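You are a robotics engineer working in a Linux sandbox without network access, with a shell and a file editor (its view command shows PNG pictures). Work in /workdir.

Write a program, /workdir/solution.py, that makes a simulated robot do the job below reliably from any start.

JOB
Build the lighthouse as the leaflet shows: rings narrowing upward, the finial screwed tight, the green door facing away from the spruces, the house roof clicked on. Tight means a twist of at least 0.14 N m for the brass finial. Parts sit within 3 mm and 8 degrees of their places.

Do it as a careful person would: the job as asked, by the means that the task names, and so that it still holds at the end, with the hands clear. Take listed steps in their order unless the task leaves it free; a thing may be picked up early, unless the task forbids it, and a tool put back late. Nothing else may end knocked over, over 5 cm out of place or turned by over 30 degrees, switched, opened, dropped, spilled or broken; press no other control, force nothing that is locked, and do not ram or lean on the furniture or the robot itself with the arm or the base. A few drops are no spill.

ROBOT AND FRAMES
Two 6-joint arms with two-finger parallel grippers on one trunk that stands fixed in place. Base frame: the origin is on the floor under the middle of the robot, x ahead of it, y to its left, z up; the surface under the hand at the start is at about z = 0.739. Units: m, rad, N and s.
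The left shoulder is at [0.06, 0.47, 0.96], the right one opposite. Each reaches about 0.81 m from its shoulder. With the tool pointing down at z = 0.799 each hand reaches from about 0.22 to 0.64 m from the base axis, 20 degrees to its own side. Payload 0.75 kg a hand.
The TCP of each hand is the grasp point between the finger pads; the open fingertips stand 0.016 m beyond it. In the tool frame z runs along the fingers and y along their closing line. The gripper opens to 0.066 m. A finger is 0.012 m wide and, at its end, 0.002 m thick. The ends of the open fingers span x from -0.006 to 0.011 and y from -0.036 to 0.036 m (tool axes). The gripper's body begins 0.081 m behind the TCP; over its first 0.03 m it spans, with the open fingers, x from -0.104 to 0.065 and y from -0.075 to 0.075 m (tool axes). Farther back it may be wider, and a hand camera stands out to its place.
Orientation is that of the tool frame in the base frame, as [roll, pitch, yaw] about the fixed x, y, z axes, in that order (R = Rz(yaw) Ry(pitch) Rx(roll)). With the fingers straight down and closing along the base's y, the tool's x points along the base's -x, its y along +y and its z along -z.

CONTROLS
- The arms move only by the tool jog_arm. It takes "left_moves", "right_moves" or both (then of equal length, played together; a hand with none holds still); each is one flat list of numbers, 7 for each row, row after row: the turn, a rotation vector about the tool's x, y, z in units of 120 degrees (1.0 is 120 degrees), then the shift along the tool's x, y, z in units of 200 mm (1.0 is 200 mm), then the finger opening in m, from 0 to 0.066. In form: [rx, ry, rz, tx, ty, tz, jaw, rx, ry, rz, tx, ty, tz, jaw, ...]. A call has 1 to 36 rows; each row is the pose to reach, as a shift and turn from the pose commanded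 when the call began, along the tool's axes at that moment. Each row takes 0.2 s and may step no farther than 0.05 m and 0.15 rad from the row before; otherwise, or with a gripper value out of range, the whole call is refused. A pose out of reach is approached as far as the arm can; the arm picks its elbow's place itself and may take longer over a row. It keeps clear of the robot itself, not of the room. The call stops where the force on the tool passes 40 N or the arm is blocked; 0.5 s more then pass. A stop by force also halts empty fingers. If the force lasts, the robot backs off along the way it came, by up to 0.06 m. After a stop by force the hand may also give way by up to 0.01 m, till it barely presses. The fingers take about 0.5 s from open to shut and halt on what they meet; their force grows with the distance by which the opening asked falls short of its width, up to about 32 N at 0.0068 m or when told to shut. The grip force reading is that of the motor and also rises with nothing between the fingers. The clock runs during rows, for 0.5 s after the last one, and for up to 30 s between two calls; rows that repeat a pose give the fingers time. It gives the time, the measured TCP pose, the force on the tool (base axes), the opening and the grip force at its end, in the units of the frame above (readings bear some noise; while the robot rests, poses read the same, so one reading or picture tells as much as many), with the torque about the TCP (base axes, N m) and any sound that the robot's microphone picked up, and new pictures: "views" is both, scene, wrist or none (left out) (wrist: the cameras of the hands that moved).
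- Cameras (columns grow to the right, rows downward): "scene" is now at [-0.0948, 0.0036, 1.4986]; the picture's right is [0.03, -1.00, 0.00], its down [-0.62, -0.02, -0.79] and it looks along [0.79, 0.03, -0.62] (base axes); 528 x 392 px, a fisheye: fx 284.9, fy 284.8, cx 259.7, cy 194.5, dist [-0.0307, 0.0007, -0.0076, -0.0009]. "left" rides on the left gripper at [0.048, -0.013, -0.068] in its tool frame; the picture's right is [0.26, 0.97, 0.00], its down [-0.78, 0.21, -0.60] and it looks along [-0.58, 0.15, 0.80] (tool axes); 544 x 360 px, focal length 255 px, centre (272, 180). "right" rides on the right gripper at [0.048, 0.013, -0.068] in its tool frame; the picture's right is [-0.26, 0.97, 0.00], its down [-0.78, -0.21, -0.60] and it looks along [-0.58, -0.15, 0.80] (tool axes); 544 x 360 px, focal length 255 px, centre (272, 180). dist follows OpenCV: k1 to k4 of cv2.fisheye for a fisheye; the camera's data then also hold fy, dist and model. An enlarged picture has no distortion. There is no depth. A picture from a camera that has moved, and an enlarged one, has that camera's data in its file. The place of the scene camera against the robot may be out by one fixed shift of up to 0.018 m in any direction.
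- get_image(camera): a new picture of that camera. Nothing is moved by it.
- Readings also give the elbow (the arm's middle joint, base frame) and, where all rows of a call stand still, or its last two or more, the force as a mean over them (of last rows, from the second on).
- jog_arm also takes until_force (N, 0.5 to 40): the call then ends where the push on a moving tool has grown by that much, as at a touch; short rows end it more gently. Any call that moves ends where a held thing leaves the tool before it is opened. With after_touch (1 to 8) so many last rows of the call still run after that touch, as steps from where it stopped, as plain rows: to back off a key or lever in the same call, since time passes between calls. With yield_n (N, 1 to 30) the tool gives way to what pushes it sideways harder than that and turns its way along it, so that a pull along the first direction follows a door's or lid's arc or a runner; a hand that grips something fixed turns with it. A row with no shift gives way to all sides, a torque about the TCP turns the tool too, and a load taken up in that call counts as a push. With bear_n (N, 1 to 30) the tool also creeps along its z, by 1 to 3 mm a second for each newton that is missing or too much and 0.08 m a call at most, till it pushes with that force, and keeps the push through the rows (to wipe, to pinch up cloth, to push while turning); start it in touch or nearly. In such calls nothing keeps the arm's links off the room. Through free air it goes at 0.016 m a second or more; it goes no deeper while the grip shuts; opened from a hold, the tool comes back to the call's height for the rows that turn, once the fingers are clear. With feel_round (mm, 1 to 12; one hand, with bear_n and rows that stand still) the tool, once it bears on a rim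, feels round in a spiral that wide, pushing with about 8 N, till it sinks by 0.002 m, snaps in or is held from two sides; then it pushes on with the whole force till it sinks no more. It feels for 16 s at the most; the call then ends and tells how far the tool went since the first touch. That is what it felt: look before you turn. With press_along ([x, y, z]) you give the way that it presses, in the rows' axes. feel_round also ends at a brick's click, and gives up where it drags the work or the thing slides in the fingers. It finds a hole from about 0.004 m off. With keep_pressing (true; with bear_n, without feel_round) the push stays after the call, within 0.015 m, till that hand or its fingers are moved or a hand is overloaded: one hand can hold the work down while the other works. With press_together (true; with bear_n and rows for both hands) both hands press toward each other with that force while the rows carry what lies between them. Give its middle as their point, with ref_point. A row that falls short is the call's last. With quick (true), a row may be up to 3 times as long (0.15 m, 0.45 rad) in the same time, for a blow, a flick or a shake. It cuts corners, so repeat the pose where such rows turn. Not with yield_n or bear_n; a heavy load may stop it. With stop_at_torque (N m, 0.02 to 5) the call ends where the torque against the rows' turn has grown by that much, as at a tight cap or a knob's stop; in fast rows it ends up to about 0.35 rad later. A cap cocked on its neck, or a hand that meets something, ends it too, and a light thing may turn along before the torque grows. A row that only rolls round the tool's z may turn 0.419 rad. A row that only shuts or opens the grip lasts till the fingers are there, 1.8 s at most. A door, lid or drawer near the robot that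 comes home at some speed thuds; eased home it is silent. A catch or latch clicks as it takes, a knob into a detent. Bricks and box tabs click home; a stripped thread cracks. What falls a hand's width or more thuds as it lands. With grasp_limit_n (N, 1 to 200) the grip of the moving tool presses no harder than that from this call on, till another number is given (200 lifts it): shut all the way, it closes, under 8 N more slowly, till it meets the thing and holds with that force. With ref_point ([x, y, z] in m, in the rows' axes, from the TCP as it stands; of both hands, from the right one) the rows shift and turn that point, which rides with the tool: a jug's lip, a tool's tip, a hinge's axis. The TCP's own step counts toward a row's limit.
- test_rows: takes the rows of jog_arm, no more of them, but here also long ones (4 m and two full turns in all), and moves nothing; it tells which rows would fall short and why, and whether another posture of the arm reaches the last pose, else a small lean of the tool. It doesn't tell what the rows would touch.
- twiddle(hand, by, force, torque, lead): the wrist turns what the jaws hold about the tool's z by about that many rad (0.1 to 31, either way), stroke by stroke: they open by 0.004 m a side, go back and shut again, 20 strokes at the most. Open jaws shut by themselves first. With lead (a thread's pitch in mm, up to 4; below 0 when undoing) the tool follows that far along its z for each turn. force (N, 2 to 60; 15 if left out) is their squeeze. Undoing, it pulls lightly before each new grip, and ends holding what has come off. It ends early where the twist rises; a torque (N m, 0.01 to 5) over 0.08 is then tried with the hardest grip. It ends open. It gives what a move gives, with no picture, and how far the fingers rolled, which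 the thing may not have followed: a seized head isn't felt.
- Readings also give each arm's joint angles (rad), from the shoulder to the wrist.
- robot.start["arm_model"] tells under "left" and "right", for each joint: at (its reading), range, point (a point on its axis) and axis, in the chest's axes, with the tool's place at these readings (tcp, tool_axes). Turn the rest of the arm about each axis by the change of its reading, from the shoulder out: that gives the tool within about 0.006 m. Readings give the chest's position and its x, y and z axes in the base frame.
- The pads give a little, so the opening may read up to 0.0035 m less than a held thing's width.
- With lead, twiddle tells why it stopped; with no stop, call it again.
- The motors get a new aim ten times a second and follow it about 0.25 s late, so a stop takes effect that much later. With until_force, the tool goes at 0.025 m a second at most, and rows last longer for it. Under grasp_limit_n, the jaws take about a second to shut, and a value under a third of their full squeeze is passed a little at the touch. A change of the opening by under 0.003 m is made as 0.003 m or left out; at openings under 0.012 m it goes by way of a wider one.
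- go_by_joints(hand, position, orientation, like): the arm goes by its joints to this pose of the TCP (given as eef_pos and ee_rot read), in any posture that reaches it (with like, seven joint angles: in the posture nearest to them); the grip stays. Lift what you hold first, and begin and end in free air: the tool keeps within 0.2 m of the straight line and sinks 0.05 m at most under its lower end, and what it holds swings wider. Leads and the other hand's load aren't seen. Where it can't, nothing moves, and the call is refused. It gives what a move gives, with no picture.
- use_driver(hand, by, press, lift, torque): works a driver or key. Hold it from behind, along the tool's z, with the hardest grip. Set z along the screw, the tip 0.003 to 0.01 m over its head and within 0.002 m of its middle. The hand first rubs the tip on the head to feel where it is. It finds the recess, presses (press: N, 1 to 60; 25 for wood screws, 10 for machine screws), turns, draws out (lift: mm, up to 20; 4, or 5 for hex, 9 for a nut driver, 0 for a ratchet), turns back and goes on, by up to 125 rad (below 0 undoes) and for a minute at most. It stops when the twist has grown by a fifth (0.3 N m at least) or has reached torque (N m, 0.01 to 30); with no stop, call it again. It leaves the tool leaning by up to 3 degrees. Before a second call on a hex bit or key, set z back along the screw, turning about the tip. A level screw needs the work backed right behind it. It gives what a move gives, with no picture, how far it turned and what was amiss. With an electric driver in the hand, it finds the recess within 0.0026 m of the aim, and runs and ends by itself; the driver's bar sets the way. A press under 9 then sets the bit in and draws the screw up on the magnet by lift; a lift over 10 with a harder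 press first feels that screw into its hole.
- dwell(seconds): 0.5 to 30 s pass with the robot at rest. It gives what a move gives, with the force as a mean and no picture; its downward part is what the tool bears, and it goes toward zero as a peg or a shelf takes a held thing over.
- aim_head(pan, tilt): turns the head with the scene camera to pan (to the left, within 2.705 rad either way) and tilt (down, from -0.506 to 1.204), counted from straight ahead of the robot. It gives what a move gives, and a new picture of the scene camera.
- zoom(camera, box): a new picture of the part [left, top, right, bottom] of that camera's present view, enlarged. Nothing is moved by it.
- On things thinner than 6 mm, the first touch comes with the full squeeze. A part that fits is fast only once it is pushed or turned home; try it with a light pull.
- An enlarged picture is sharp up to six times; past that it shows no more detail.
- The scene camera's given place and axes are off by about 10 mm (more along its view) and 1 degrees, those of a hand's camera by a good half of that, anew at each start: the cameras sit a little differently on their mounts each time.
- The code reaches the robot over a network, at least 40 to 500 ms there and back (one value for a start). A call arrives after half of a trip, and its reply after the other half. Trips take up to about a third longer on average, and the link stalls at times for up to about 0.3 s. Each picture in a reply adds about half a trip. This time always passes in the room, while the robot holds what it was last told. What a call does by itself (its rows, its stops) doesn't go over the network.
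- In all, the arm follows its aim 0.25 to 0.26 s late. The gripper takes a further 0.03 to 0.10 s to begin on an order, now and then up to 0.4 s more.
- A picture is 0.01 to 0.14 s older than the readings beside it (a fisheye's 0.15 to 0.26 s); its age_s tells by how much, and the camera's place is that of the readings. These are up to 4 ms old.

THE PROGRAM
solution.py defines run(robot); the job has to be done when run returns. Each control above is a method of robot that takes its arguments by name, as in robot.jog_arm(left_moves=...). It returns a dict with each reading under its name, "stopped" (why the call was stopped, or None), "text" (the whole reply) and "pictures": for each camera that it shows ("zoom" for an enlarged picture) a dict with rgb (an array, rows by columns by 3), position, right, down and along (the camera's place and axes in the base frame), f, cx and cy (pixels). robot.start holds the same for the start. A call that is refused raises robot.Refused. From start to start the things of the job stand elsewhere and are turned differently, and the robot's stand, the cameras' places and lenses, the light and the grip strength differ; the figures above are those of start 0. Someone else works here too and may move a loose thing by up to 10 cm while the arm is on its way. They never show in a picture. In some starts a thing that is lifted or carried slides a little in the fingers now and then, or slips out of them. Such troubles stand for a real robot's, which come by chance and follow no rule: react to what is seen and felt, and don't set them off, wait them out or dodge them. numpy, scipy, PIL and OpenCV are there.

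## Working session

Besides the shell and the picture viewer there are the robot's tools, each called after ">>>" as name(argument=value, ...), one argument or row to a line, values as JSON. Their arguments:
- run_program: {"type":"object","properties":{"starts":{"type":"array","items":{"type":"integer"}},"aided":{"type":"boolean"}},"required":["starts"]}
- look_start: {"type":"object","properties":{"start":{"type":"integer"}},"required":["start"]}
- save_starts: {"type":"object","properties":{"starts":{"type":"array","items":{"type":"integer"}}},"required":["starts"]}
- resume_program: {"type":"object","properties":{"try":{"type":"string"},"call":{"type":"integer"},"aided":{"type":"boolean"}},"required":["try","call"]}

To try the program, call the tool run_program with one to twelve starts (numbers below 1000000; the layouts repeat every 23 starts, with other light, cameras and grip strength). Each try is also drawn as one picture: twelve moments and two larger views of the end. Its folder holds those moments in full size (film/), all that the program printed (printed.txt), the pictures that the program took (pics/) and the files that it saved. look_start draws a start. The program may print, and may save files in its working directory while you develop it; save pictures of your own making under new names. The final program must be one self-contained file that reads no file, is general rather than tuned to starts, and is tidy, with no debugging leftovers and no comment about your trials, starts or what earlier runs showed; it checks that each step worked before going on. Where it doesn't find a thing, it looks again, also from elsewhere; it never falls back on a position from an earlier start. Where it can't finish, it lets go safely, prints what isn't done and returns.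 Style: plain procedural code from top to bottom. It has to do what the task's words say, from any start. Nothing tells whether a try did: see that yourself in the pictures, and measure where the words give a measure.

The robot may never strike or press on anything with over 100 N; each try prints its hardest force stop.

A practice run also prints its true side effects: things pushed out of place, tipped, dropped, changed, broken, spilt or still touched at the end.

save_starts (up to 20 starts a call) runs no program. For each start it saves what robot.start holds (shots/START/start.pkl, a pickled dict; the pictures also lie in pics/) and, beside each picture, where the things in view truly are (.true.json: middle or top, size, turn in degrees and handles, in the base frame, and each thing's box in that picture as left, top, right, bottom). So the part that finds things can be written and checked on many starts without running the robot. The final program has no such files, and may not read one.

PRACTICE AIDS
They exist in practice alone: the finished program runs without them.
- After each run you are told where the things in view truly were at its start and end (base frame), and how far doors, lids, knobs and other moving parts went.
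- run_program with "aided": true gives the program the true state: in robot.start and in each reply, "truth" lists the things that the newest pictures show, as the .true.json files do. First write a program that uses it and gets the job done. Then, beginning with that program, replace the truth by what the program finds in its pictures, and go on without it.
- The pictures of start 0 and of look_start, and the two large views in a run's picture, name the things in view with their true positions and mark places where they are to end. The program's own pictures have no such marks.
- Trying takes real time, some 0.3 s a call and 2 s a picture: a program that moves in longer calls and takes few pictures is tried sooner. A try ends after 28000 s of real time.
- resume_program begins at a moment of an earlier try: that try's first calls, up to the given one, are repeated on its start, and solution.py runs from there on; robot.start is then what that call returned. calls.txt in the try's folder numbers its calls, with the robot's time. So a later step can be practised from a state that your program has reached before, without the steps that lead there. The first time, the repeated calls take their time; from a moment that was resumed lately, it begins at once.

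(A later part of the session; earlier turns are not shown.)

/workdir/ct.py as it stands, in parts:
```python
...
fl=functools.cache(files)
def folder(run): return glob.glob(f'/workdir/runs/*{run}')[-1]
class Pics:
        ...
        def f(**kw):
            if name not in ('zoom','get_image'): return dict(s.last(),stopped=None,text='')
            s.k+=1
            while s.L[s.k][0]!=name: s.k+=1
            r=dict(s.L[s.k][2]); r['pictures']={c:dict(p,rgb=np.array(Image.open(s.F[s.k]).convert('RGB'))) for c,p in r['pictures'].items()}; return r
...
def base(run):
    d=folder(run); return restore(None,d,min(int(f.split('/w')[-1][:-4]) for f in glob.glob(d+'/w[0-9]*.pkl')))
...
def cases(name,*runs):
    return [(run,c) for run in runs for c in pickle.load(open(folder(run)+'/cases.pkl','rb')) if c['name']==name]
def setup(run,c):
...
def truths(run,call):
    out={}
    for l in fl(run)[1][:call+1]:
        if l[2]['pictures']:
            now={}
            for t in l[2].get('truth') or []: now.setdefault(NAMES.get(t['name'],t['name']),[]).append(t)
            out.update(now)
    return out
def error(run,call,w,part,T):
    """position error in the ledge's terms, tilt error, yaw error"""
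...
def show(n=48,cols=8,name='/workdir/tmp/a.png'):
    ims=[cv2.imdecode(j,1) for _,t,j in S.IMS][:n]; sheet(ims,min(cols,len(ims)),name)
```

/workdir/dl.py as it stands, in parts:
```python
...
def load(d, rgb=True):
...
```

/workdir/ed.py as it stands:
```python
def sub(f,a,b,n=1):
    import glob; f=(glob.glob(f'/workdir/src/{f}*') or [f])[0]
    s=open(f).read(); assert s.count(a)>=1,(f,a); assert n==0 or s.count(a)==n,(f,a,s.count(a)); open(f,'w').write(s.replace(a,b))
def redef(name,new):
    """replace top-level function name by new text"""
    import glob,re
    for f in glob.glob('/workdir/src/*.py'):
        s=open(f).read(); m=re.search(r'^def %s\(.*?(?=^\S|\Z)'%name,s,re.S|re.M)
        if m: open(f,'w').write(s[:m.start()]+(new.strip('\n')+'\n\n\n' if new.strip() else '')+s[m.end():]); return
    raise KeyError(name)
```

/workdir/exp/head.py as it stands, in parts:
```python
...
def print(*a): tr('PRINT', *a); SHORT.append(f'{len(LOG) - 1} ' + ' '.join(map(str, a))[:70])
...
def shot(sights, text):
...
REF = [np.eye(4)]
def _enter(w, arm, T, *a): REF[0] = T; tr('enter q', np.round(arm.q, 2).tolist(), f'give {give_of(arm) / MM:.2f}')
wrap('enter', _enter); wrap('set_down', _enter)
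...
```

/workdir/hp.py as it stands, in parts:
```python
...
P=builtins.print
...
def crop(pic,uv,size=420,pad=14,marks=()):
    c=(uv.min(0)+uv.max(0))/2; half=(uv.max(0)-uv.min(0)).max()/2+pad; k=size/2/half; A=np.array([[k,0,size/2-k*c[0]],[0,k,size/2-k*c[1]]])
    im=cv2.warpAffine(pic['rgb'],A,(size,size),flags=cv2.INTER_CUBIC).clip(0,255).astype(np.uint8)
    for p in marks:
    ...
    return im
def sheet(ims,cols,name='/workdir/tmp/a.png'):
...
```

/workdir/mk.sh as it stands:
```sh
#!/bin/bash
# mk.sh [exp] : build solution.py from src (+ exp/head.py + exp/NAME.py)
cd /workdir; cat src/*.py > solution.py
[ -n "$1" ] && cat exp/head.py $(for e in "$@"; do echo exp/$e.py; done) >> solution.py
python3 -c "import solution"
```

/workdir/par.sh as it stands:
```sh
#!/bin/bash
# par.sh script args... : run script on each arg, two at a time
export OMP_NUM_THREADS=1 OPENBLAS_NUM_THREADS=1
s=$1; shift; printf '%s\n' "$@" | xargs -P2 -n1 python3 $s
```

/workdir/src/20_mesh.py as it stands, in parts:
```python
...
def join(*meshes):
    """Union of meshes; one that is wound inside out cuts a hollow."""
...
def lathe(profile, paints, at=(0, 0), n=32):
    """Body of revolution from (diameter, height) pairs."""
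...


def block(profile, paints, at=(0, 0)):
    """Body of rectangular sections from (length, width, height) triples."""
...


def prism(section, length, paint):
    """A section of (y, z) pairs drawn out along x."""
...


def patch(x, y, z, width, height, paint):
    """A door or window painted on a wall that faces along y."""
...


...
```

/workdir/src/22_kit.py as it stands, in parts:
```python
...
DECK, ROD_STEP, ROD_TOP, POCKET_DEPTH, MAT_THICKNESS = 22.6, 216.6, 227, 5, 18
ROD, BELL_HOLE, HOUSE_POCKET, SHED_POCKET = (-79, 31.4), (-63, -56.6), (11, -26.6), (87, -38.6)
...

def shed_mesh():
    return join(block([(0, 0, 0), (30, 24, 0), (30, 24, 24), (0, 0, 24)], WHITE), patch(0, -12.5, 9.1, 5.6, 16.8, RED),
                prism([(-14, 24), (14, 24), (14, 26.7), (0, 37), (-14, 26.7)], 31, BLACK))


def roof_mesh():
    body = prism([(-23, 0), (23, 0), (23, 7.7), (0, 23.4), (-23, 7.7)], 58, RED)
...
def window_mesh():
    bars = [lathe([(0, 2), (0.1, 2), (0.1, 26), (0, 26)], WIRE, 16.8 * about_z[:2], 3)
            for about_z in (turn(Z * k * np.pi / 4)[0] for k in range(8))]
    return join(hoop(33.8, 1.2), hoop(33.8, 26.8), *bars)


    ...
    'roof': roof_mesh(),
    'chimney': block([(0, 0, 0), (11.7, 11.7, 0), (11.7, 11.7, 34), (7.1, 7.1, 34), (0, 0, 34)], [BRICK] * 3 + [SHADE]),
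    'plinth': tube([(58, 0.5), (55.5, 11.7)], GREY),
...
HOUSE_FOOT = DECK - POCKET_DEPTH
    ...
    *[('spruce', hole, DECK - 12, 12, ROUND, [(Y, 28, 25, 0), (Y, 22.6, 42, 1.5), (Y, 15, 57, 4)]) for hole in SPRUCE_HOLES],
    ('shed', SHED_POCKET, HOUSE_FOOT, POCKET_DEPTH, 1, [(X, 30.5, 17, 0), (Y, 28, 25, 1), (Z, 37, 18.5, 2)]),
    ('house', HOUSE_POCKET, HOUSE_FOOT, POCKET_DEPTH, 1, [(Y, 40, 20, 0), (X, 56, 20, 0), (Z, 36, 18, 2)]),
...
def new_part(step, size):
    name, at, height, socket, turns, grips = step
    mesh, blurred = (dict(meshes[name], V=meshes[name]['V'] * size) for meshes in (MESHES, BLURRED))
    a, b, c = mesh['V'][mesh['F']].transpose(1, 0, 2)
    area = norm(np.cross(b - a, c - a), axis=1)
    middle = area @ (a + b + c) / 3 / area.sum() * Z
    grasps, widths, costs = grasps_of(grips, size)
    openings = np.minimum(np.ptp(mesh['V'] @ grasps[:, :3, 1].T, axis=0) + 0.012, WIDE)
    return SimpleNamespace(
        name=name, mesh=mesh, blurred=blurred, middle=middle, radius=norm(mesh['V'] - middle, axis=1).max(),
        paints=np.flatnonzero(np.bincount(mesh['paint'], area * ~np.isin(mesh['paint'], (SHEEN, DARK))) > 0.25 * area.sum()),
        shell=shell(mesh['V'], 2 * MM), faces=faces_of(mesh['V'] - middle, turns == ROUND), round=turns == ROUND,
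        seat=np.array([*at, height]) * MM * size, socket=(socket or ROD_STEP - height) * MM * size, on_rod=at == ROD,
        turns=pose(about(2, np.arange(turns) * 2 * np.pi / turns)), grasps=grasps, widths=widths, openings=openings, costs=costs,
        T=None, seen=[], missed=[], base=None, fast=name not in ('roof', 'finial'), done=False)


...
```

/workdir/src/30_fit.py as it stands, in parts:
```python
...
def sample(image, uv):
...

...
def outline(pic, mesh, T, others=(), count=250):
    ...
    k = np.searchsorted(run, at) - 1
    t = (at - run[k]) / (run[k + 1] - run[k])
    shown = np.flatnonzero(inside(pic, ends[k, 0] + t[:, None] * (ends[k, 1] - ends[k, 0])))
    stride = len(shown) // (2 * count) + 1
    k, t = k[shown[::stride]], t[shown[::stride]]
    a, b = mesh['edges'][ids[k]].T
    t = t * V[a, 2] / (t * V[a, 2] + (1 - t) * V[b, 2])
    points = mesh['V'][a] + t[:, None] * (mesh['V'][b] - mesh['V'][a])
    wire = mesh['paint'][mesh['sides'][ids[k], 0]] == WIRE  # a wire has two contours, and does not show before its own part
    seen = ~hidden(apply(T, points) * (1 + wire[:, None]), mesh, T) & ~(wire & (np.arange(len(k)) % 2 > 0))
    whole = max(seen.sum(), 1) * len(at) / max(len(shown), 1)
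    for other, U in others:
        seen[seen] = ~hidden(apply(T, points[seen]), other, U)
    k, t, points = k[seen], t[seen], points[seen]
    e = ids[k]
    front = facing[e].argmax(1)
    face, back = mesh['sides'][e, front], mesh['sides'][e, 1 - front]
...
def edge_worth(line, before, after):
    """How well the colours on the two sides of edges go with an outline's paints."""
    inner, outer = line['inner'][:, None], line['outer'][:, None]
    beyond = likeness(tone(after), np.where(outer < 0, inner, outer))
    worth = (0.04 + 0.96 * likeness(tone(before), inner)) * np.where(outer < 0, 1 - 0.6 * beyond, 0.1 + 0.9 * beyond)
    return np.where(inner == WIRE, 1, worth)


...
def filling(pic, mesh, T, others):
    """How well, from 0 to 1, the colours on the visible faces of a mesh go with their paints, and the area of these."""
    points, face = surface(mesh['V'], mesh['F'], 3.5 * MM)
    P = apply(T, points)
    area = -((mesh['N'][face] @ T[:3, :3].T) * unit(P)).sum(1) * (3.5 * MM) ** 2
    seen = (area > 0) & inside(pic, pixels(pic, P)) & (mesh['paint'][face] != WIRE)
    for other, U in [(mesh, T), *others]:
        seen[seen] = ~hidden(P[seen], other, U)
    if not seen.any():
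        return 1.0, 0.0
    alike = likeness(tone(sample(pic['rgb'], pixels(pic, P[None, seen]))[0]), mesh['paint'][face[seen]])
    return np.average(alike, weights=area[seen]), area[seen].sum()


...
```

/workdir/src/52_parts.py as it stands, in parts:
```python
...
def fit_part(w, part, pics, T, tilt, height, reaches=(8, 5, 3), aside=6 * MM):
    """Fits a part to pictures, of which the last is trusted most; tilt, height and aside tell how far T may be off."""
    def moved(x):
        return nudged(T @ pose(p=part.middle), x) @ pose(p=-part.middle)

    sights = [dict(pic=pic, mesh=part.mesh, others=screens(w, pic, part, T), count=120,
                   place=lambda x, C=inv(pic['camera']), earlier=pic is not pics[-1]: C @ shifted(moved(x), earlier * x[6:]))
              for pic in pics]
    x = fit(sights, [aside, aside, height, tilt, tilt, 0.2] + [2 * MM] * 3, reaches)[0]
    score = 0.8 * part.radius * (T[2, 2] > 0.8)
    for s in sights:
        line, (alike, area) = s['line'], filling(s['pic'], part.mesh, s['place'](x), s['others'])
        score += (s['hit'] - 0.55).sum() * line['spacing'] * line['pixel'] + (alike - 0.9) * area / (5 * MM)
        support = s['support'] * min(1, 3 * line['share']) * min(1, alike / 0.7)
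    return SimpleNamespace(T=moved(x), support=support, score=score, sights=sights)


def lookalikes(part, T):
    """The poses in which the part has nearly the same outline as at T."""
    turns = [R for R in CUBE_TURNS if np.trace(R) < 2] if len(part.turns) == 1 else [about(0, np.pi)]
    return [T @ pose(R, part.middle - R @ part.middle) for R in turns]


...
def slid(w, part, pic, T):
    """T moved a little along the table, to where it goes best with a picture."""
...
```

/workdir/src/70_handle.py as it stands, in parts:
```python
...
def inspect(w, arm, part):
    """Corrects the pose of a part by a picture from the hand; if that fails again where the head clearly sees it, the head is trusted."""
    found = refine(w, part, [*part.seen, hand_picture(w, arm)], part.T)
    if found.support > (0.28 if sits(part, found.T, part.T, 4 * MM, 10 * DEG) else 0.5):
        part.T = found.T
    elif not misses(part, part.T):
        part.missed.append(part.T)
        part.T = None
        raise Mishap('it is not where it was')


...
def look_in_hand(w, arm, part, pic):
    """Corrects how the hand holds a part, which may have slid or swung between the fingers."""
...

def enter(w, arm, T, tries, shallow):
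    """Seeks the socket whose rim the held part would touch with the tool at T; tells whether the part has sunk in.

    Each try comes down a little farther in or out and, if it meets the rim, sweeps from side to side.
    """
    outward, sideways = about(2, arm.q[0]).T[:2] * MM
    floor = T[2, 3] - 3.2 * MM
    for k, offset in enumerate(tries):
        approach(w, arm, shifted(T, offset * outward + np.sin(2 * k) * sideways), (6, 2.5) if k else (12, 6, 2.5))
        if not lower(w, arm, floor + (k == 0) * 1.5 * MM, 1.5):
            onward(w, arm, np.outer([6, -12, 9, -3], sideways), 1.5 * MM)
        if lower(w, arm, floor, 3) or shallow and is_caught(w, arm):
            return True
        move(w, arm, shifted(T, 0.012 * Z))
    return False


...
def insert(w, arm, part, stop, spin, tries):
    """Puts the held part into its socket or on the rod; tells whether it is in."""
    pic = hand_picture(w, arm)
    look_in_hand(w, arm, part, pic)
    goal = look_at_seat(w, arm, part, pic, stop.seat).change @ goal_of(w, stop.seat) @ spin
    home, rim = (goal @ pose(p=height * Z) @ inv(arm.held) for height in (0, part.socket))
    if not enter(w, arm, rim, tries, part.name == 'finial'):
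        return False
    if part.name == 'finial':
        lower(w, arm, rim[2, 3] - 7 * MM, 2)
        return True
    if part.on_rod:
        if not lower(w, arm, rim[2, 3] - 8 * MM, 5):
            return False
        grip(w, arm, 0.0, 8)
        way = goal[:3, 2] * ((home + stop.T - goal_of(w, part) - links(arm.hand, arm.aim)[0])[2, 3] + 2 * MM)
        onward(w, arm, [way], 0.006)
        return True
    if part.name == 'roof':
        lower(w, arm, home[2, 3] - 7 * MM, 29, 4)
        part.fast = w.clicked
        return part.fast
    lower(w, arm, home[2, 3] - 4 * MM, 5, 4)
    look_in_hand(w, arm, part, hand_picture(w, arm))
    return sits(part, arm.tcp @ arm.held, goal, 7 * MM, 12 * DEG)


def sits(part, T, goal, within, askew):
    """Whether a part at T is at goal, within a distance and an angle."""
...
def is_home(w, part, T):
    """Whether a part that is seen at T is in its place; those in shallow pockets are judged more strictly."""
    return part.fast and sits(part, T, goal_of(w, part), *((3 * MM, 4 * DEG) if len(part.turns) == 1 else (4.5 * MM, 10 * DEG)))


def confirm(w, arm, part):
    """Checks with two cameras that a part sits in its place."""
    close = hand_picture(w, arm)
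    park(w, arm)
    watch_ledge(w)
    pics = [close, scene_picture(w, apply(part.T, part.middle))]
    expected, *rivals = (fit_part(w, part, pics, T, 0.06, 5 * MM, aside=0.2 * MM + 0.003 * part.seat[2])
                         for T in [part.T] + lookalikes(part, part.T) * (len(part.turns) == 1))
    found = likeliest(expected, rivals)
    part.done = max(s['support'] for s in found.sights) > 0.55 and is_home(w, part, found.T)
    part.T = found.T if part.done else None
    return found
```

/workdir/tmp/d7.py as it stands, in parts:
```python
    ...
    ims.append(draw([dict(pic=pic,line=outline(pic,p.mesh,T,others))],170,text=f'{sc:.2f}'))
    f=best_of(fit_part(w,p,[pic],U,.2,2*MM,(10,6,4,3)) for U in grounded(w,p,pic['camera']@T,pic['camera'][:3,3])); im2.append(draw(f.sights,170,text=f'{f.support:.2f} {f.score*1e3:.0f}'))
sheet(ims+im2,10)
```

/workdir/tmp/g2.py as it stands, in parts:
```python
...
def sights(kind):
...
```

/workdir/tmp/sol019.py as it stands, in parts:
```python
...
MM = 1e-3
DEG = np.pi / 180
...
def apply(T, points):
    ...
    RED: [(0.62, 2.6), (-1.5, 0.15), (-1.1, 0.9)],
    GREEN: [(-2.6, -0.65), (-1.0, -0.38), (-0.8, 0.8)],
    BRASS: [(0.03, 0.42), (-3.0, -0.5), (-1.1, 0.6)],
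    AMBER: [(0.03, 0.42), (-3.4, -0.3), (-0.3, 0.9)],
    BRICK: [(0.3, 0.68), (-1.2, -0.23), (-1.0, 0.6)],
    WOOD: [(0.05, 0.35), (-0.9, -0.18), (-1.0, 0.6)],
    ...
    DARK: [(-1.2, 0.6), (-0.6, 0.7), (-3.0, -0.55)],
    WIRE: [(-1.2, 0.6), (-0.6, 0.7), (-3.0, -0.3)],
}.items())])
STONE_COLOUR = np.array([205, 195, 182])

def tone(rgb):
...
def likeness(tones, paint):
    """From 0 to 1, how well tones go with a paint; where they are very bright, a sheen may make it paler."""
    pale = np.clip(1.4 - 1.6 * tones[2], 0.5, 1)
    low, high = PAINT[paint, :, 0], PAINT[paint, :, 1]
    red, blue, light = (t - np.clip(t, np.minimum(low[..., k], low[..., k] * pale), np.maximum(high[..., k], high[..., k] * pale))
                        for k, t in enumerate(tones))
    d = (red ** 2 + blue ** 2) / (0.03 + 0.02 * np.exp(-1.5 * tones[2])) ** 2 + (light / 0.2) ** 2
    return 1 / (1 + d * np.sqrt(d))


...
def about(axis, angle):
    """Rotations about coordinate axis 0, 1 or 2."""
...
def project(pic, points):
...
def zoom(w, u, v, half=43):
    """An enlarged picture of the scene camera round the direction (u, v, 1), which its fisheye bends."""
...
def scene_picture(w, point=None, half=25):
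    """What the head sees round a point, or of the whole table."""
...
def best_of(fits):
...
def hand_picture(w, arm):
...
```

```bash
cd /workdir && cat > tmp/e.py <<'EOF'
import sys; sys.path.insert(0,'/workdir')
from ed import *
redef('shed_mesh','''
def shed_mesh():
    walls = block([(0, 0, 0), (30, 24, 0), (30, 24, 24), (0, 0, 24)], WHITE)
    doors = [patch(0, y, 9.1, 5.6, 16.8, RED) for y in (-12.5, 12.5)]
    return join(walls, *doors, prism([(-14, 24), (14, 24), (14, 26.7), (0, 37), (-14, 26.7)], 31, BLACK))
''')
sub('22',"('shed', SHED_POCKET, HOUSE_FOOT, POCKET_DEPTH, 1,","('shed', SHED_POCKET, HOUSE_FOOT, POCKET_DEPTH, 2,")
sub('22',"on_rod=at == ROD,","on_rod=at == ROD, boxy=height == HOUSE_FOOT,")
sub('52',"if len(part.turns) == 1 else [about(0, np.pi)]","if part.boxy else [about(0, np.pi)]")
sub('70',"if len(part.turns) == 1 else (4.5","if part.boxy else (4.5")
sub('70',"[part.T] + lookalikes(part, part.T) * (len(part.turns) == 1))","[part.T, *lookalikes(part, part.T)])")
sub('25',"GREEN: [(-2.6, -0.65)","GREEN: [(-2.6, -0.56)")
sub('25',"""    d = (red ** 2 + blue ** 2) / (0.03 + 0.02 * np.exp(-1.5 * tones[2])) ** 2 + (light / 0.2) ** 2""",
"""    spread = 0.03 + 0.02 * np.exp(-1.5 * tones[2]) + ((paint == BLACK) & (tones[2] < -1.05))
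    d = (red ** 2 + blue ** 2) / spread ** 2 + (light / 0.2) ** 2""")
sub('25',"where they are very bright, a sheen may make it paler.","a sheen may make it paler, and give black any hue.")
sub('70',"""    if found.support > (0.28 if sits(part, found.T, part.T, 4 * MM, 10 * DEG) else 0.5):""",
"""    if found.support > 0.5 or found.sights[-1]['support'] > 0.3 and sits(part, found.T, part.T, 4 * MM, 10 * DEG):""")
EOF
python3 tmp/e.py; ./mk.sh nofin; cat > tmp/fl.py <<'EOF'
import sys; sys.path.insert(0,'/workdir')
from ct import *
# margin true vs flipped, no bonus
out={}
for run in sys.argv[1:]:
  for kind in ('inspect','confirm'):
    for _,c in cases(kind,run):
        name=base(run).parts[c['part']].name
        if not any(n in name for n in ('ring','plinth','chimney','gallery')): continue
        w,arm,part=setup(run,c); pic=hand_picture(w,arm); t=truths(run,w.robot.k)[name][0]['tilt']
        if kind=='inspect': pics=[*part.seen,pic]; f=lambda T:best_of(fit_part(w,part,pics,V,.15,MM) for V in (T,slid(w,part,pic,T)))
        else: w.robot.zoom(); pics=[pic,scene_picture(w,part.T[:3,3])]; f=lambda T:fit_part(w,part,pics,T,0.06,5*MM,aside=0.2*MM+0.003*part.seat[2])
        a=f(part.T); b=f(lookalikes(part,a.T)[0]); m=[x.score-0.8*part.radius*(x.T[2,2]>.8) for x in (a,b)]
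        if a.support<.4: continue
        tilt=np.arccos(np.clip(a.T[2,2],-1,1))/DEG; sign=1 if abs(tilt-t)<abs(180-tilt-t) else -1
        out.setdefault((kind,name.replace('large ','').replace('medium ','').replace('small ','')),[]).append(f'{sign*(m[0]-m[1])/MM:.0f}'+('' if t<10 else f'({t})'))
for k in sorted(out): P(*k,*out[k])
EOF
(python3 tmp/fl.py 020_start2 020_start4 019_start0 > tmp/o1 &  python3 tmp/fl.py 020_start6 020_start9 019_start7 > tmp/o2; wait); sort tmp/o1 tmp/o2
```

```text
confirm chimney 28 37 34
confirm chimney 52(180) 10 33
confirm gallery 92 111 129
confirm gallery 98 118 110
confirm plinth 62 31 70
confirm plinth 69 65 69
confirm red ring 110 94 82 90 113 68 89 58 68
confirm red ring 97 93 64 110 119 80 61 62 55
confirm white ring 100 106 72 98 93 66 100 70 49
confirm white ring 104 79 58 119 89 72 94 67 51
inspect chimney -10(90) -13(90) 26(180) 3(180) 26(180) 2(180) 29 36
inspect chimney 25 34 37
inspect gallery 188 10 16 32
inspect gallery 27 66 38 37
inspect plinth 16 13 52
inspect plinth 30 63 54(32)
inspect red ring 33 82 62 101 101 83 121 81 60
inspect red ring 93 113 73(33) 71(33) 73(94) 93 122 86 38 82(41) 41 42
inspect white ring 119 80(40) 94(40) 73 85 130 60 59 41 87 52
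inspect white ring 55 99 90 29 105(24) 80 45 114(28) 74 38
```

```bash
cd /workdir && cat > tmp/e.py <<'EOF'
import sys; sys.path.insert(0,'/workdir')
from ed import *
sub('52',"score = 0.8 * part.radius * (T[2, 2] > 0.8)","score = 0.8 * part.radius * (T[2, 2] > 0.8 and not any('hand' in pic for pic in pics))  # from afar, upright is likelier")
EOF
python3 tmp/e.py; ./mk.sh nofin; cat > tmp/c5.py <<'EOF'
import sys; sys.path.insert(0,'/workdir')
from ct import *
run='020_start2'
for call in (459,461):
    c=[c for r,c in cases('inspect',run) if c['call']==call-1][0]
    w,arm,part=setup(run,c); pic=hand_picture(w,arm); pics=[*part.seen,pic]
    for T in (part.T,lookalikes(part,part.T)[0]):
        f=fit_part(w,part,pics,T,.15,MM); S.shot(f.sights,f'{f.score/MM:.0f}'); P(f.score/MM,np.round(f.T[2,:3],2).tolist())
for run,c in cases('look_in_hand','020_start4','020_start6','020_start9','020_start2'):
    if base(run).parts[c['part']].name=='window' and len(S.IMS)<24:
        w,arm,part=setup(run,c); w.robot.k-=1; e0=error(run,w.robot.k+1,w,part,arm.tcp@arm.held); f=S.look_in_hand(w,arm,part,hand_picture(w,arm)); P(run,c['call'],e0,error(run,w.robot.k,w,part,arm.tcp@arm.held),round(arm.gap/MM/w.size,1))
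show()
EOF
python3 tmp/c5.py; grep -n "def hoop" -A6 src/20_mesh.py; python3 - <<'EOF'
import pickle
for s in (2,4,6,9):
    L=pickle.load(open(f'/workdir/runs/020_start{s}/log.pkl','rb')); print([t for l in L[-8:] for t in l[2].get('truth') or [] if 'window' in t['name']][-1]['size'], [t for l in L[-8:] for t in l[2].get('truth') or [] if 'ledge' in t['name']][-1]['size'])
EOF
```

```text
98.13427240101035 [-0.04, 1.0, 0.0]
88.58503366938558 [-0.04, -1.0, 0.0]
92.99500664353569 [-0.02, 1.0, 0.01]
78.8859276977684 [-0.02, -1.0, -0.01]
020_start4 882 [ 1.8  2.1 -0.6 -0.7 -0. ] [ 1.   1.   1.1 -0.2 -0. ] 32.7
020_start4 884 [ 0.6  0.7  1.4 -0.8 -0. ] [ 0.6  0.7  1.3 -0.8 -0. ] 32.7
020_start4 908 [ 1.1  0.6  1.1  0.7 -0. ] [ 1.1  0.6  1.1  0.9 -0. ] 32.7
020_start4 910 [ 0.6  0.5  0.9 -0.7  0. ] [ 0.7  0.6  0.8 -0.6  0. ] 32.7
020_start6 995 [ 0.8  0.1 -0.9  0.3  0. ] [1.1 0.1 0.5 1.  0. ] 32.9
020_start6 997 [ 0.6  0.7  0.6 -0.8 -0. ] [ 2.1  1.6 -1.2  1.4 -0. ] 32.9
020_start6 1021 [ 1.9  1.3 -1.5 -1.8  0. ] [ 1.9  1.2 -1.4 -1.6  0. ] 32.9
020_start6 1023 [ 0.4  0.8 -0.9 -2.9 -0. ] [-1.4  0.2 -1.   0.  -0. ] 32.9
020_start6 1031 [-1.9 -0.2 -1.9 -0.2  0. ] [ 0.7 -0.2 -0.6  1.6  0. ] 32.9
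020_start6 1033 [ 1.1  0.8  0.1 -0.9 -0. ] [-0.1  0.8  1.4 -0.2 -0. ] 32.9
020_start9 743 [ 0.4 -0.   0.4  0.3  0. ] [ 0.2 -0.4  2.9  0.4  0. ] 33.0
020_start9 745 [-0.6  0.2  3.2  0.5  0. ] [-0.8  0.8  2.7  5.   0. ] 33.0
020_start2 947 [-0.3  0.8  0.  -0.5  0. ] [-1.6  0.5 -3.8  4.   0. ] 32.7
020_start2 950 [ 0.4  1.2 -3.3 -4.4  0. ] [ 0.1  2.4 -3.8  1.2  0. ] 32.7
020_start2 960 [-0.9  1.9 -4.8 -6.4  0. ] [ -0.3   1.4 -12.6   2.   -0. ] 32.7
020_start2 963 [ -4.4   1.9 -12.5  -8.8   0. ] [-3.8  2.4 -6.3 -1.6  0. ] 32.7
87:def hoop(d, z):
88-    return lathe([(d - 0.1, z), (d, z - 0.03), (d, z + 0.03), (d - 0.1, z)], WIRE)
89-
90-
91-def tube(profile, paint):
92-    """A body of revolution with the bore for the rod."""
93-    return lathe([(11, profile[0][1]), *profile, (11, profile[-1][1]), (11, profile[0][1])], paint)
[0.033, 0.033, 0.027] [0.252, 0.174, 0.221]
[0.031, 0.031, 0.026] [0.239, 0.165, 0.21]
[0.033, 0.033, 0.028] [0.253, 0.175, 0.223]
[0.033, 0.033, 0.027] [0.253, 0.174, 0.222]
```

View /workdir/tmp/a.png

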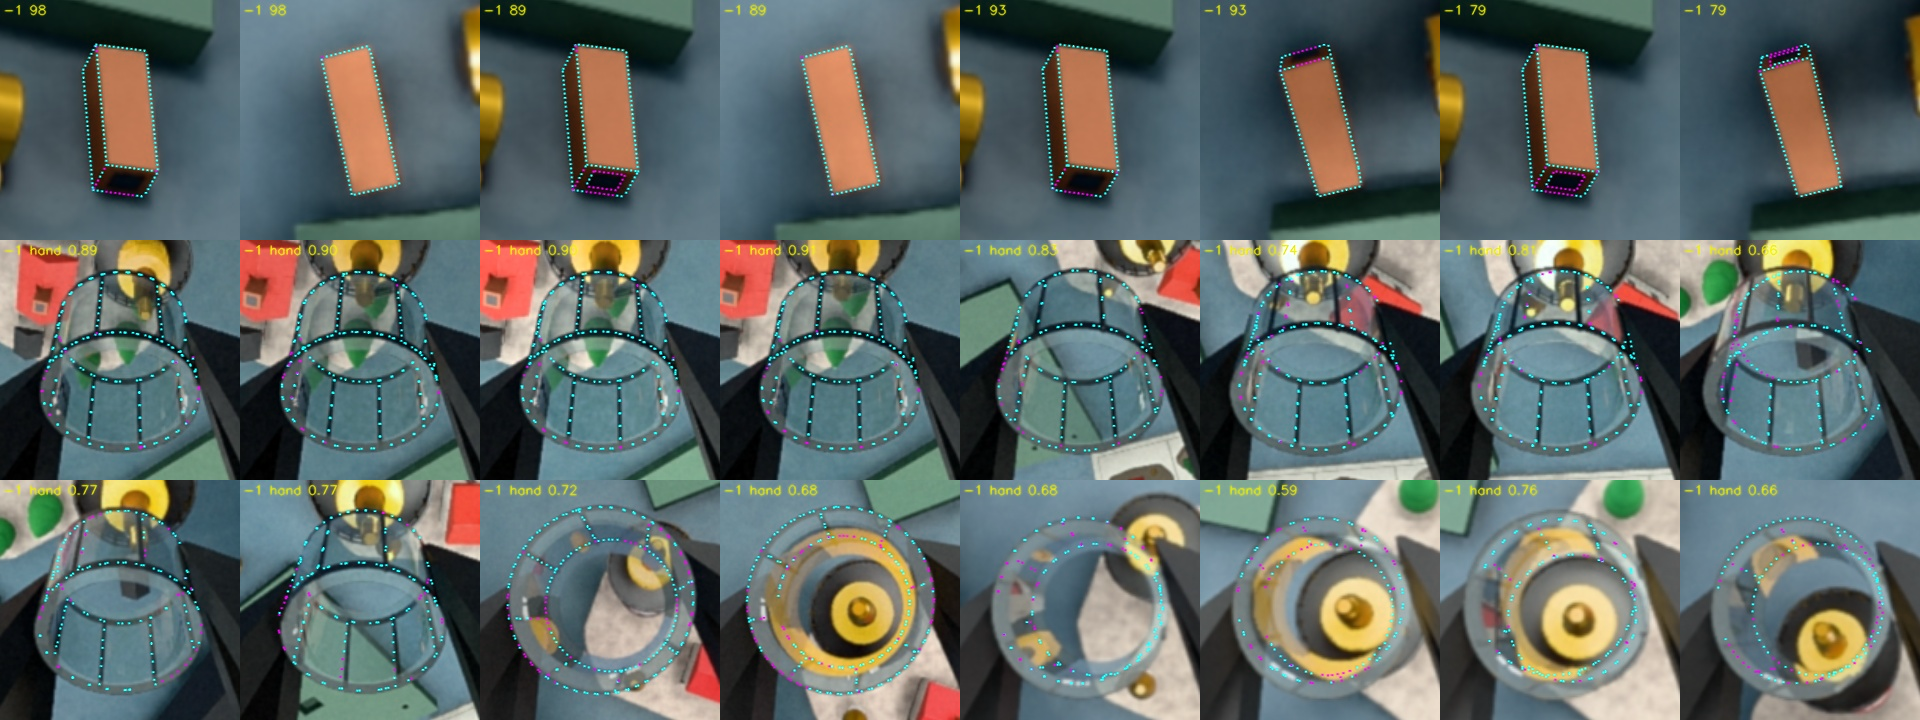

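```bash
cd /workdir && cat > tmp/c6.py <<'EOF'
import sys; sys.path.insert(0,'/workdir')
from ct import *
run='020_start2'
c=[c for r,c in cases('inspect',run) if c['call']==458][0]
w,arm,part=setup(run,c); pic=part.seen[0]; f=fit_part(w,part,[pic],lookalikes(part,part.T)[0],.15,MM)
for p in ((0,0),(4.7,0),(-4.7,0),(0,4.7),(0,-4.7)):
    col=sample(pic['rgb'],project(pic,apply(f.T,np.array([[[*p,33]]])*MM)))[0,0]; P(p,col,np.round(tone(col),2).tolist())
ims=[]
for run,call in (('020_start4',884),('020_start9',743),('020_start2',947)):
    c=[c for r,c in cases('look_in_hand',run) if c['call']==call][0]
    w,arm,part=setup(run,c); w.robot.k-=1; pic=hand_picture(w,arm); T=arm.tcp@arm.held; a=np.arange(0,360,20)*DEG
    pts=np.concatenate([np.c_[d/2*np.cos(a),d/2*np.sin(a),z+0*a] for d in (34,28) for z in (0,28)])*MM*w.size; uv=project(pic,apply(T,pts)); ims.append(crop(pic,uv,520,8,uv))
sheet(ims,3)
EOF
python3 tmp/c6.py; sed -n 1,60p src/20_mesh.py
```

```text
(0, 0) [ 1.6  9.8 18.8] [-0.6200000047683716, 0.4099999964237213, -1.6299999952316284]
(4.7, 0) [49.  22.2  7.4] [0.6399999856948853, -0.6800000071525574, -0.8700000047683716]
(-4.7, 0) [49.  27.3 15.9] [0.47999998927116394, -0.38999998569488525, -0.8700000047683716]
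(0, 4.7) [18.5 12.6 13.2] [0.25, 0.029999999329447746, -1.6399999856948853]
(0, -4.7) [86.3 45.  21.4] [0.5799999833106995, -0.5899999737739563, -0.3700000047683716]
# ---------------------------------------------------------------- shapes

(RED, GREEN, BRASS, AMBER, BRICK, WOOD, BARK, WHITE, GREY, BLACK, STONE, SHADE, MAT, SHEEN, DARK, WIRE) = range(16)


def loft(rings, paints):
    """Closed mesh through anticlockwise rings of points (mm), with one paint for each band."""
    rings = np.asarray(rings, float)
    k, n = rings.shape[:2]
    V = rings.reshape(-1, 3)
    _, first, same = np.unique(V.round(6) + 0.0, axis=0, return_index=True, return_inverse=True)
    a = first[same.ravel()].reshape(k, n)
    b = np.roll(a, -1, axis=1)
    F = np.concatenate([np.stack([a[:-1], b[:-1], b[1:]], -1), np.stack([a[:-1], b[1:], a[1:]], -1)], 1)
    F, paint = F.reshape(-1, 3), np.repeat(np.broadcast_to(paints, k - 1), 2 * n)
    proper = (F != np.roll(F, 1, axis=1)).all(1)
    F, paint = F[proper], paint[proper]
    N = unit(np.cross(V[F[:, 1]] - V[F[:, 0]], V[F[:, 2]] - V[F[:, 0]]))
    halves = np.sort(np.stack([F, np.roll(F, -1, axis=1)], -1).reshape(-1, 2), axis=1)
    order = np.lexsort(halves.T)
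    sides = (order // 3).reshape(-1, 2)
    sharp = ((N[sides[:, 0]] * N[sides[:, 1]]).sum(1) < 0.6) | (paint[sides[:, 0]] != paint[sides[:, 1]])
    return dict(V=V * MM, F=F, N=N, paint=paint, edges=halves[order[::2]], sides=sides, sharp=sharp)


def join(*meshes):
    """Union of meshes; one that is wound inside out cuts a hollow."""
    out = dict(meshes[0])
    for m in meshes[1:]:
        offset = dict(F=len(out['V']), edges=len(out['V']), sides=len(out['F']))
        out = {k: np.concatenate([out[k], m[k] + offset[k] if k in offset else m[k]]) for k in out}
    return out


def lathe(profile, paints, at=(0, 0), n=32):
    """Body of revolution from (diameter, height) pairs."""
    a = np.arange(n) * 2 * np.pi / n
    circle = np.stack([np.cos(a), np.sin(a), 0 * a], 1) * (1 + (np.pi / n) ** 2 / 3) / 2
    return loft([circle * d + [*at, z] for d, z in profile], paints)


def block(profile, paints, at=(0, 0)):
    """Body of rectangular sections from (length, width, height) triples."""
    square = np.array([[1, 1, 0], [-1, 1, 0], [-1, -1, 0], [1, -1, 0]]) / 2
    return loft([square * [l, w, 0] + [*at, z] for l, w, z in profile], paints)


def prism(section, length, paint):
    """A section of (y, z) pairs drawn out along x."""
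    ring = np.pad(np.array(section, float), ((0, 0), (1, 0)))
    middle = ring * 0 + ring.mean(0)
    half = X * length / 2
    return loft([middle - half, ring - half, ring + half, middle + half], paint)


def patch(x, y, z, width, height, paint):
    """A door or window painted on a wall that faces along y."""
    ring = np.array([[1, 0, 1], [1, 0, -1], [-1, 0, -1], [-1, 0, 1]]) * [width / 2, 0, height / 2]
    return loft(np.array([ring * 0 - 0.02 * Y, ring, ring * 0 + 0.02 * Y]) + [x, y, z], paint)
```

View /workdir/tmp/a.png

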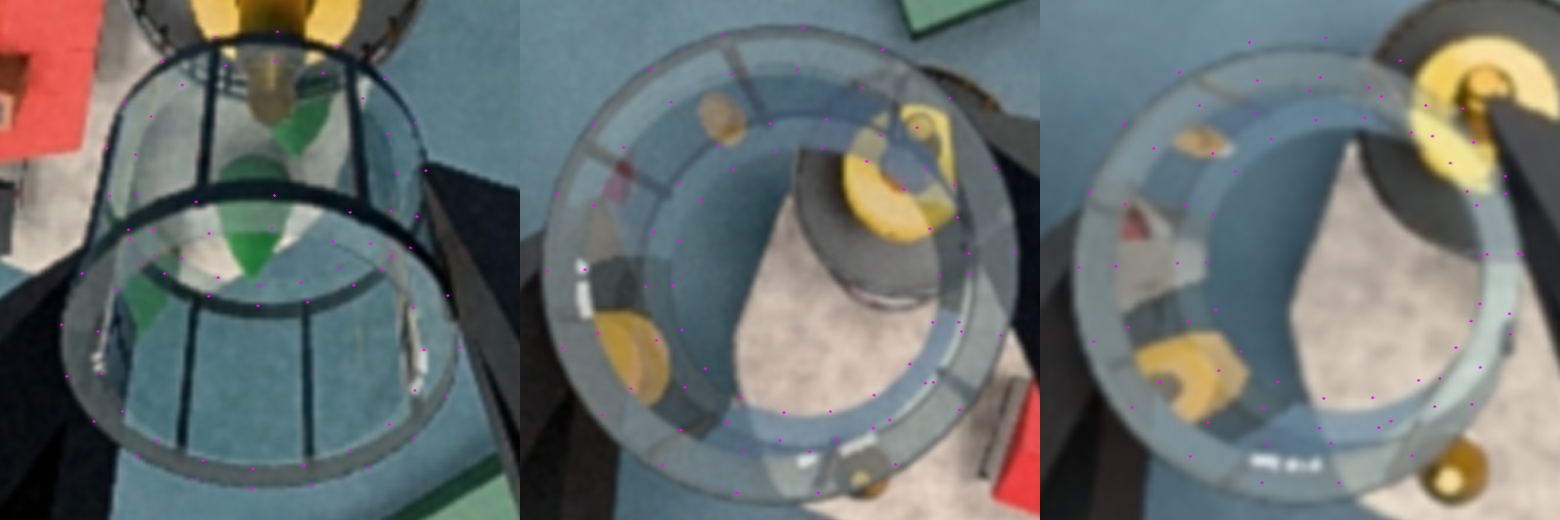

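```bash
cd /workdir && cat > tmp/e.py <<'EOF'
import sys; sys.path.insert(0,'/workdir')
from ed import *
sub('20',"SHEEN, DARK, WIRE) = range(16)","SHEEN, DARK, WIRE, GLASS) = range(17)")
redef('hoop','''
def hoop(d, z, paint=WIRE):
    return lathe([(d - 0.1, z), (d, z - 0.03), (d, z + 0.03), (d - 0.1, z)], paint)
''')
sub('22',"return join(hoop(33.8, 1.2), hoop(33.8, 26.8), *bars)","return join(hoop(33.8, 1.2), hoop(33.8, 26.8), *bars, *(hoop(d, z, GLASS) for d in (28, 34) for z in (0, 28)))")
sub('22',"(SHEEN, DARK))","(SHEEN, DARK, GLASS))")
sub('22',"[BRICK] * 3 + [SHADE]","[BRICK] * 3 + [BLACK]")
sub('25',"""    WIRE: [(-1.2, 0.6), (-0.6, 0.7), (-3.0, -0.3)],
""","""    WIRE: [(-1.2, 0.6), (-0.6, 0.7), (-3.0, -0.3)],
    GLASS: [(-3.0, 3.0), (-3.0, 3.0), (-3.0, 0.9)],
""")
sub('25',"BRICK: [(0.3, 0.68), (-1.2, -0.23), (-1.0, 0.6)]","BRICK: [(0.3, 0.68), (-1.2, -0.23), (-1.3, 0.6)]")
sub('30',"mesh['sides'][ids[k], 0]] == WIRE","mesh['sides'][ids[k], 0]] >= WIRE")
sub('30',"np.where(inner == WIRE, 1, worth)","np.where(inner >= WIRE, 1, worth)")
sub('30',"(mesh['paint'][face] != WIRE)","(mesh['paint'][face] < WIRE)")
EOF
python3 tmp/e.py; ./mk.sh nofin; cat > tmp/c7.py <<'EOF'
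import sys; sys.path.insert(0,'/workdir')
from ct import *
name=sys.argv[1]
for run in sys.argv[2:]:
    out=[]; H=None; last=-99
    for _,c in cases('look_in_hand',run):
        if base(run).parts[c['part']].name==name:
            w,arm,part=setup(run,c); w.robot.k-=1
            if c['call']-last<26: arm.held=H
            else: out.append('| '+str(np.round(error(run,w.robot.k+1,w,part,arm.tcp@arm.held)[:4]).astype(int).tolist())+'>')
            f=S.look_in_hand(w,arm,part,hand_picture(w,arm)); H=arm.held; last=c['call']
            out.append(f"{f.support:.2f}"+str(np.round(error(run,w.robot.k,w,part,arm.tcp@arm.held)[:4]).astype(int).tolist()))
    P(run[-8:],' '.join(out).replace(', ',','))
show()
EOF
python3 tmp/c7.py window 020_start{2,4,6,9} 019_start{0,7,3}
```

```text
0_start2 | [0,1,0,-1]> 0.73[0,0,1,0] 0.68[0,1,0,4] 0.75[-1,2,1,-1] 0.66[-2,0,1,3]
0_start4 | [2,2,-1,-1]> 0.86[1,1,1,2] 0.90[1,1,1,-1] 0.83[1,0,1,3] 0.90[1,1,1,-1]
0_start6 | [1,0,-1,0]> 0.79[1,0,1,1] 0.81[0,1,1,0] 0.83[0,0,0,0] 0.80[2,0,1,-1] 0.81[1,0,-1,1] 0.80[0,1,1,0]
0_start9 | [0,0,0,0]> 0.76[0,0,2,0] 0.73[0,2,2,8]
9_start0 | [0,-1,0,0]> 0.73[0,0,0,0] 0.68[0,0,1,4]
9_start7 | [-1,2,1,0]> 0.75[2,3,1,15] 0.70[1,3,-1,9]
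9_start3 
```

View /workdir/tmp/a.png

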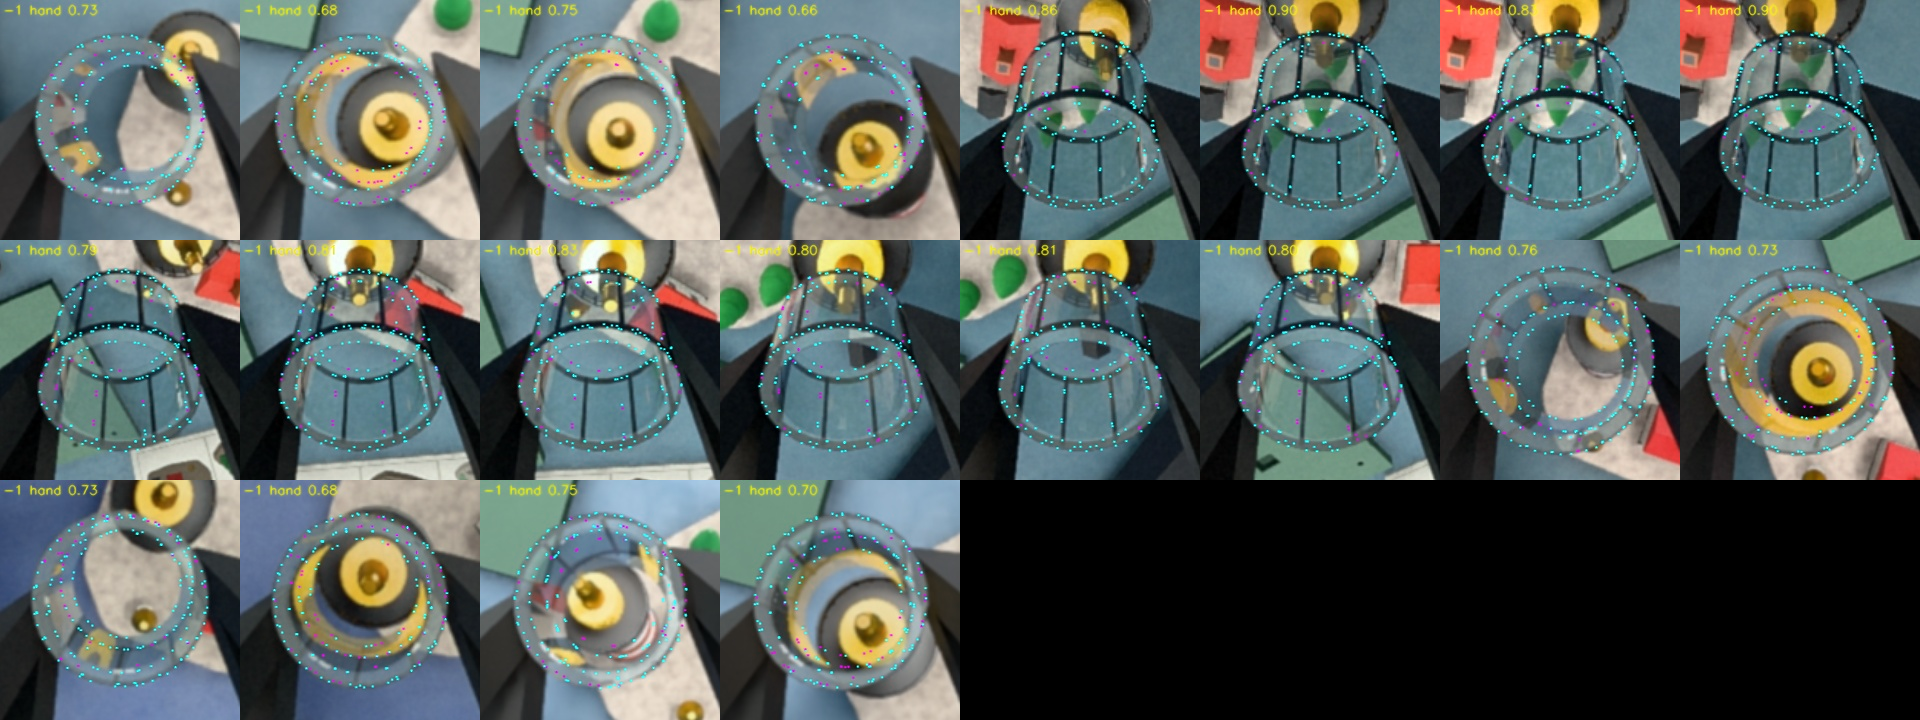

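```bash
cd /workdir && cat > tmp/e.py <<'EOF'
import sys; sys.path.insert(0,'/workdir')
from ed import *
sub('22',"""    openings = np.minimum(""","""    if name == 'window':  # the hand's camera can hardly make out a glass tube that it sees end on
        costs += 2.5 * (np.abs(grasps[:, 2, :3] @ [-0.55, 0, 0.83]) > 0.92)
    openings = np.minimum(""")
sub('70','def enter(w, arm, T, tries, shallow):','def enter(w, arm, part, T, tries):')
sub('70','floor = T[2, 3] - 3.2 * MM','floor = T[2, 3] - max(3.2 * MM, (part.socket - 6.5 * MM) * (not part.on_rod))')
sub('70','or shallow and is_caught',"or part.name == 'finial' and is_caught")
sub('70',"enter(w, arm, rim, tries, part.name == 'finial')","enter(w, arm, part, rim, tries)")
sub('exp/head.py',"def _enter(w, arm, T, *a): REF[0] = T;","def _enter(w, arm, *a): REF[0] = next(x for x in a if isinstance(x, np.ndarray));")
EOF
python3 tmp/e.py; ./mk.sh nofin; ./par.sh tmp/d1.py {0..11}; python3 tmp/reg.py inspect 019,020 window,shed,chimney; python3 tmp/reg.py confirm 019,020 window,shed,chimney
```

```text
13 s 0 
17 s 1 window e0 s0.88 tilt 180 [-1. -1.  0.] true tilt 0
21 s 3 
25 s 2 
15 s 4 spruce e1 s0.79 tilt 54 [ 6.  0. -3.] true tilt 53
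17 s 5 large white ring e0 s0.97 tilt 0 [ 5.  2. -1.] true tilt 0
20 s 6 window e0 s0.90 tilt 179 [ 0. -0.  1.] true tilt 0
20 s 7 
17 s 8 
33 s 9 house e2 s0.71 tilt 90 [0. 1. 1.] true tilt 90
16 s 10 
17 s 11 
_start0 743 window 0.68  [ -2.   0.  -2. 180.   0.]
_start5 156 shed 0.78  [ 4.  3. -0.  1.  0.]
_start2 137 shed 0.49  [-1. -1.  0.  1. -0.]
_start2 158 shed 0.41  [-2. -0. -0.  1. -0.]
_start2 483 chimney 0.98  [ 2. -6. -1. -0. -0.]
_start2 576 chimney 0.98  [ 2. -5. -1. -0. -0.]
_start6 982 window 0.76  [  1.   0.  -0. 180.   0.]
_start6 984 window 0.83  [  1.   0.   1. 180.   0.]
shed 0.87 0.67 0.85 0.94 0.82 0.94 0.93 0.93 0.78 0.94 0.92 0.80 0.49 0.41 0.95 0.93 0.92 0.85 0.91 0.92 0.93 0.93 0.91 0.93 0.93 0.91 0.93 0.93 0.74
chimney 0.90 0.93 0.89 0.97 0.86 0.96 0.98 0.95 0.98 0.93 0.89 0.91
window 0.67 0.68 0.83 0.83 0.79 0.86 0.85 0.76 0.83 0.83 0.87
_start0 771 window 0.78/0.79 d[-0.6  1.4  0.3] UNCONF [  1.   1.   1. 178.  -0.]
_start5 427 chimney 0.12/0.05 d[-0.2  0.1 -5.7] UNCONF [-119.   15.   66.   87.   -0.]
_start7 801 window 0.71/0.88 d[-0.3  0.8 -0.5] UNCONF [  1.   0.  -0. 177.  -0.]
_start2 618 chimney 0.92/0.84 d[0.4 1.3 1.3] UNCONF [-2.  0.  1. -1.  0.]
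_start9 756 window 0.73/0.81 d[-0.5  0.1  0.3]  [-2.  2.  0.  4. -0.]
shed 0.81/0.80 0.97/0.81 0.92/0.83 0.88/0.80 0.91/0.83 0.98/0.81 0.90/0.81 0.88/0.85 0.91/0.88 0.90/0.85 0.91/0.85 0.91/0.79
chimney 0.86/0.76 0.12/0.05 0.90/0.79 0.92/0.84 0.90/0.74 0.87/0.84 0.81/0.79
window 0.78/0.79 0.71/0.88 0.73/0.82 0.88/0.90 0.79/0.84 0.73/0.81
```

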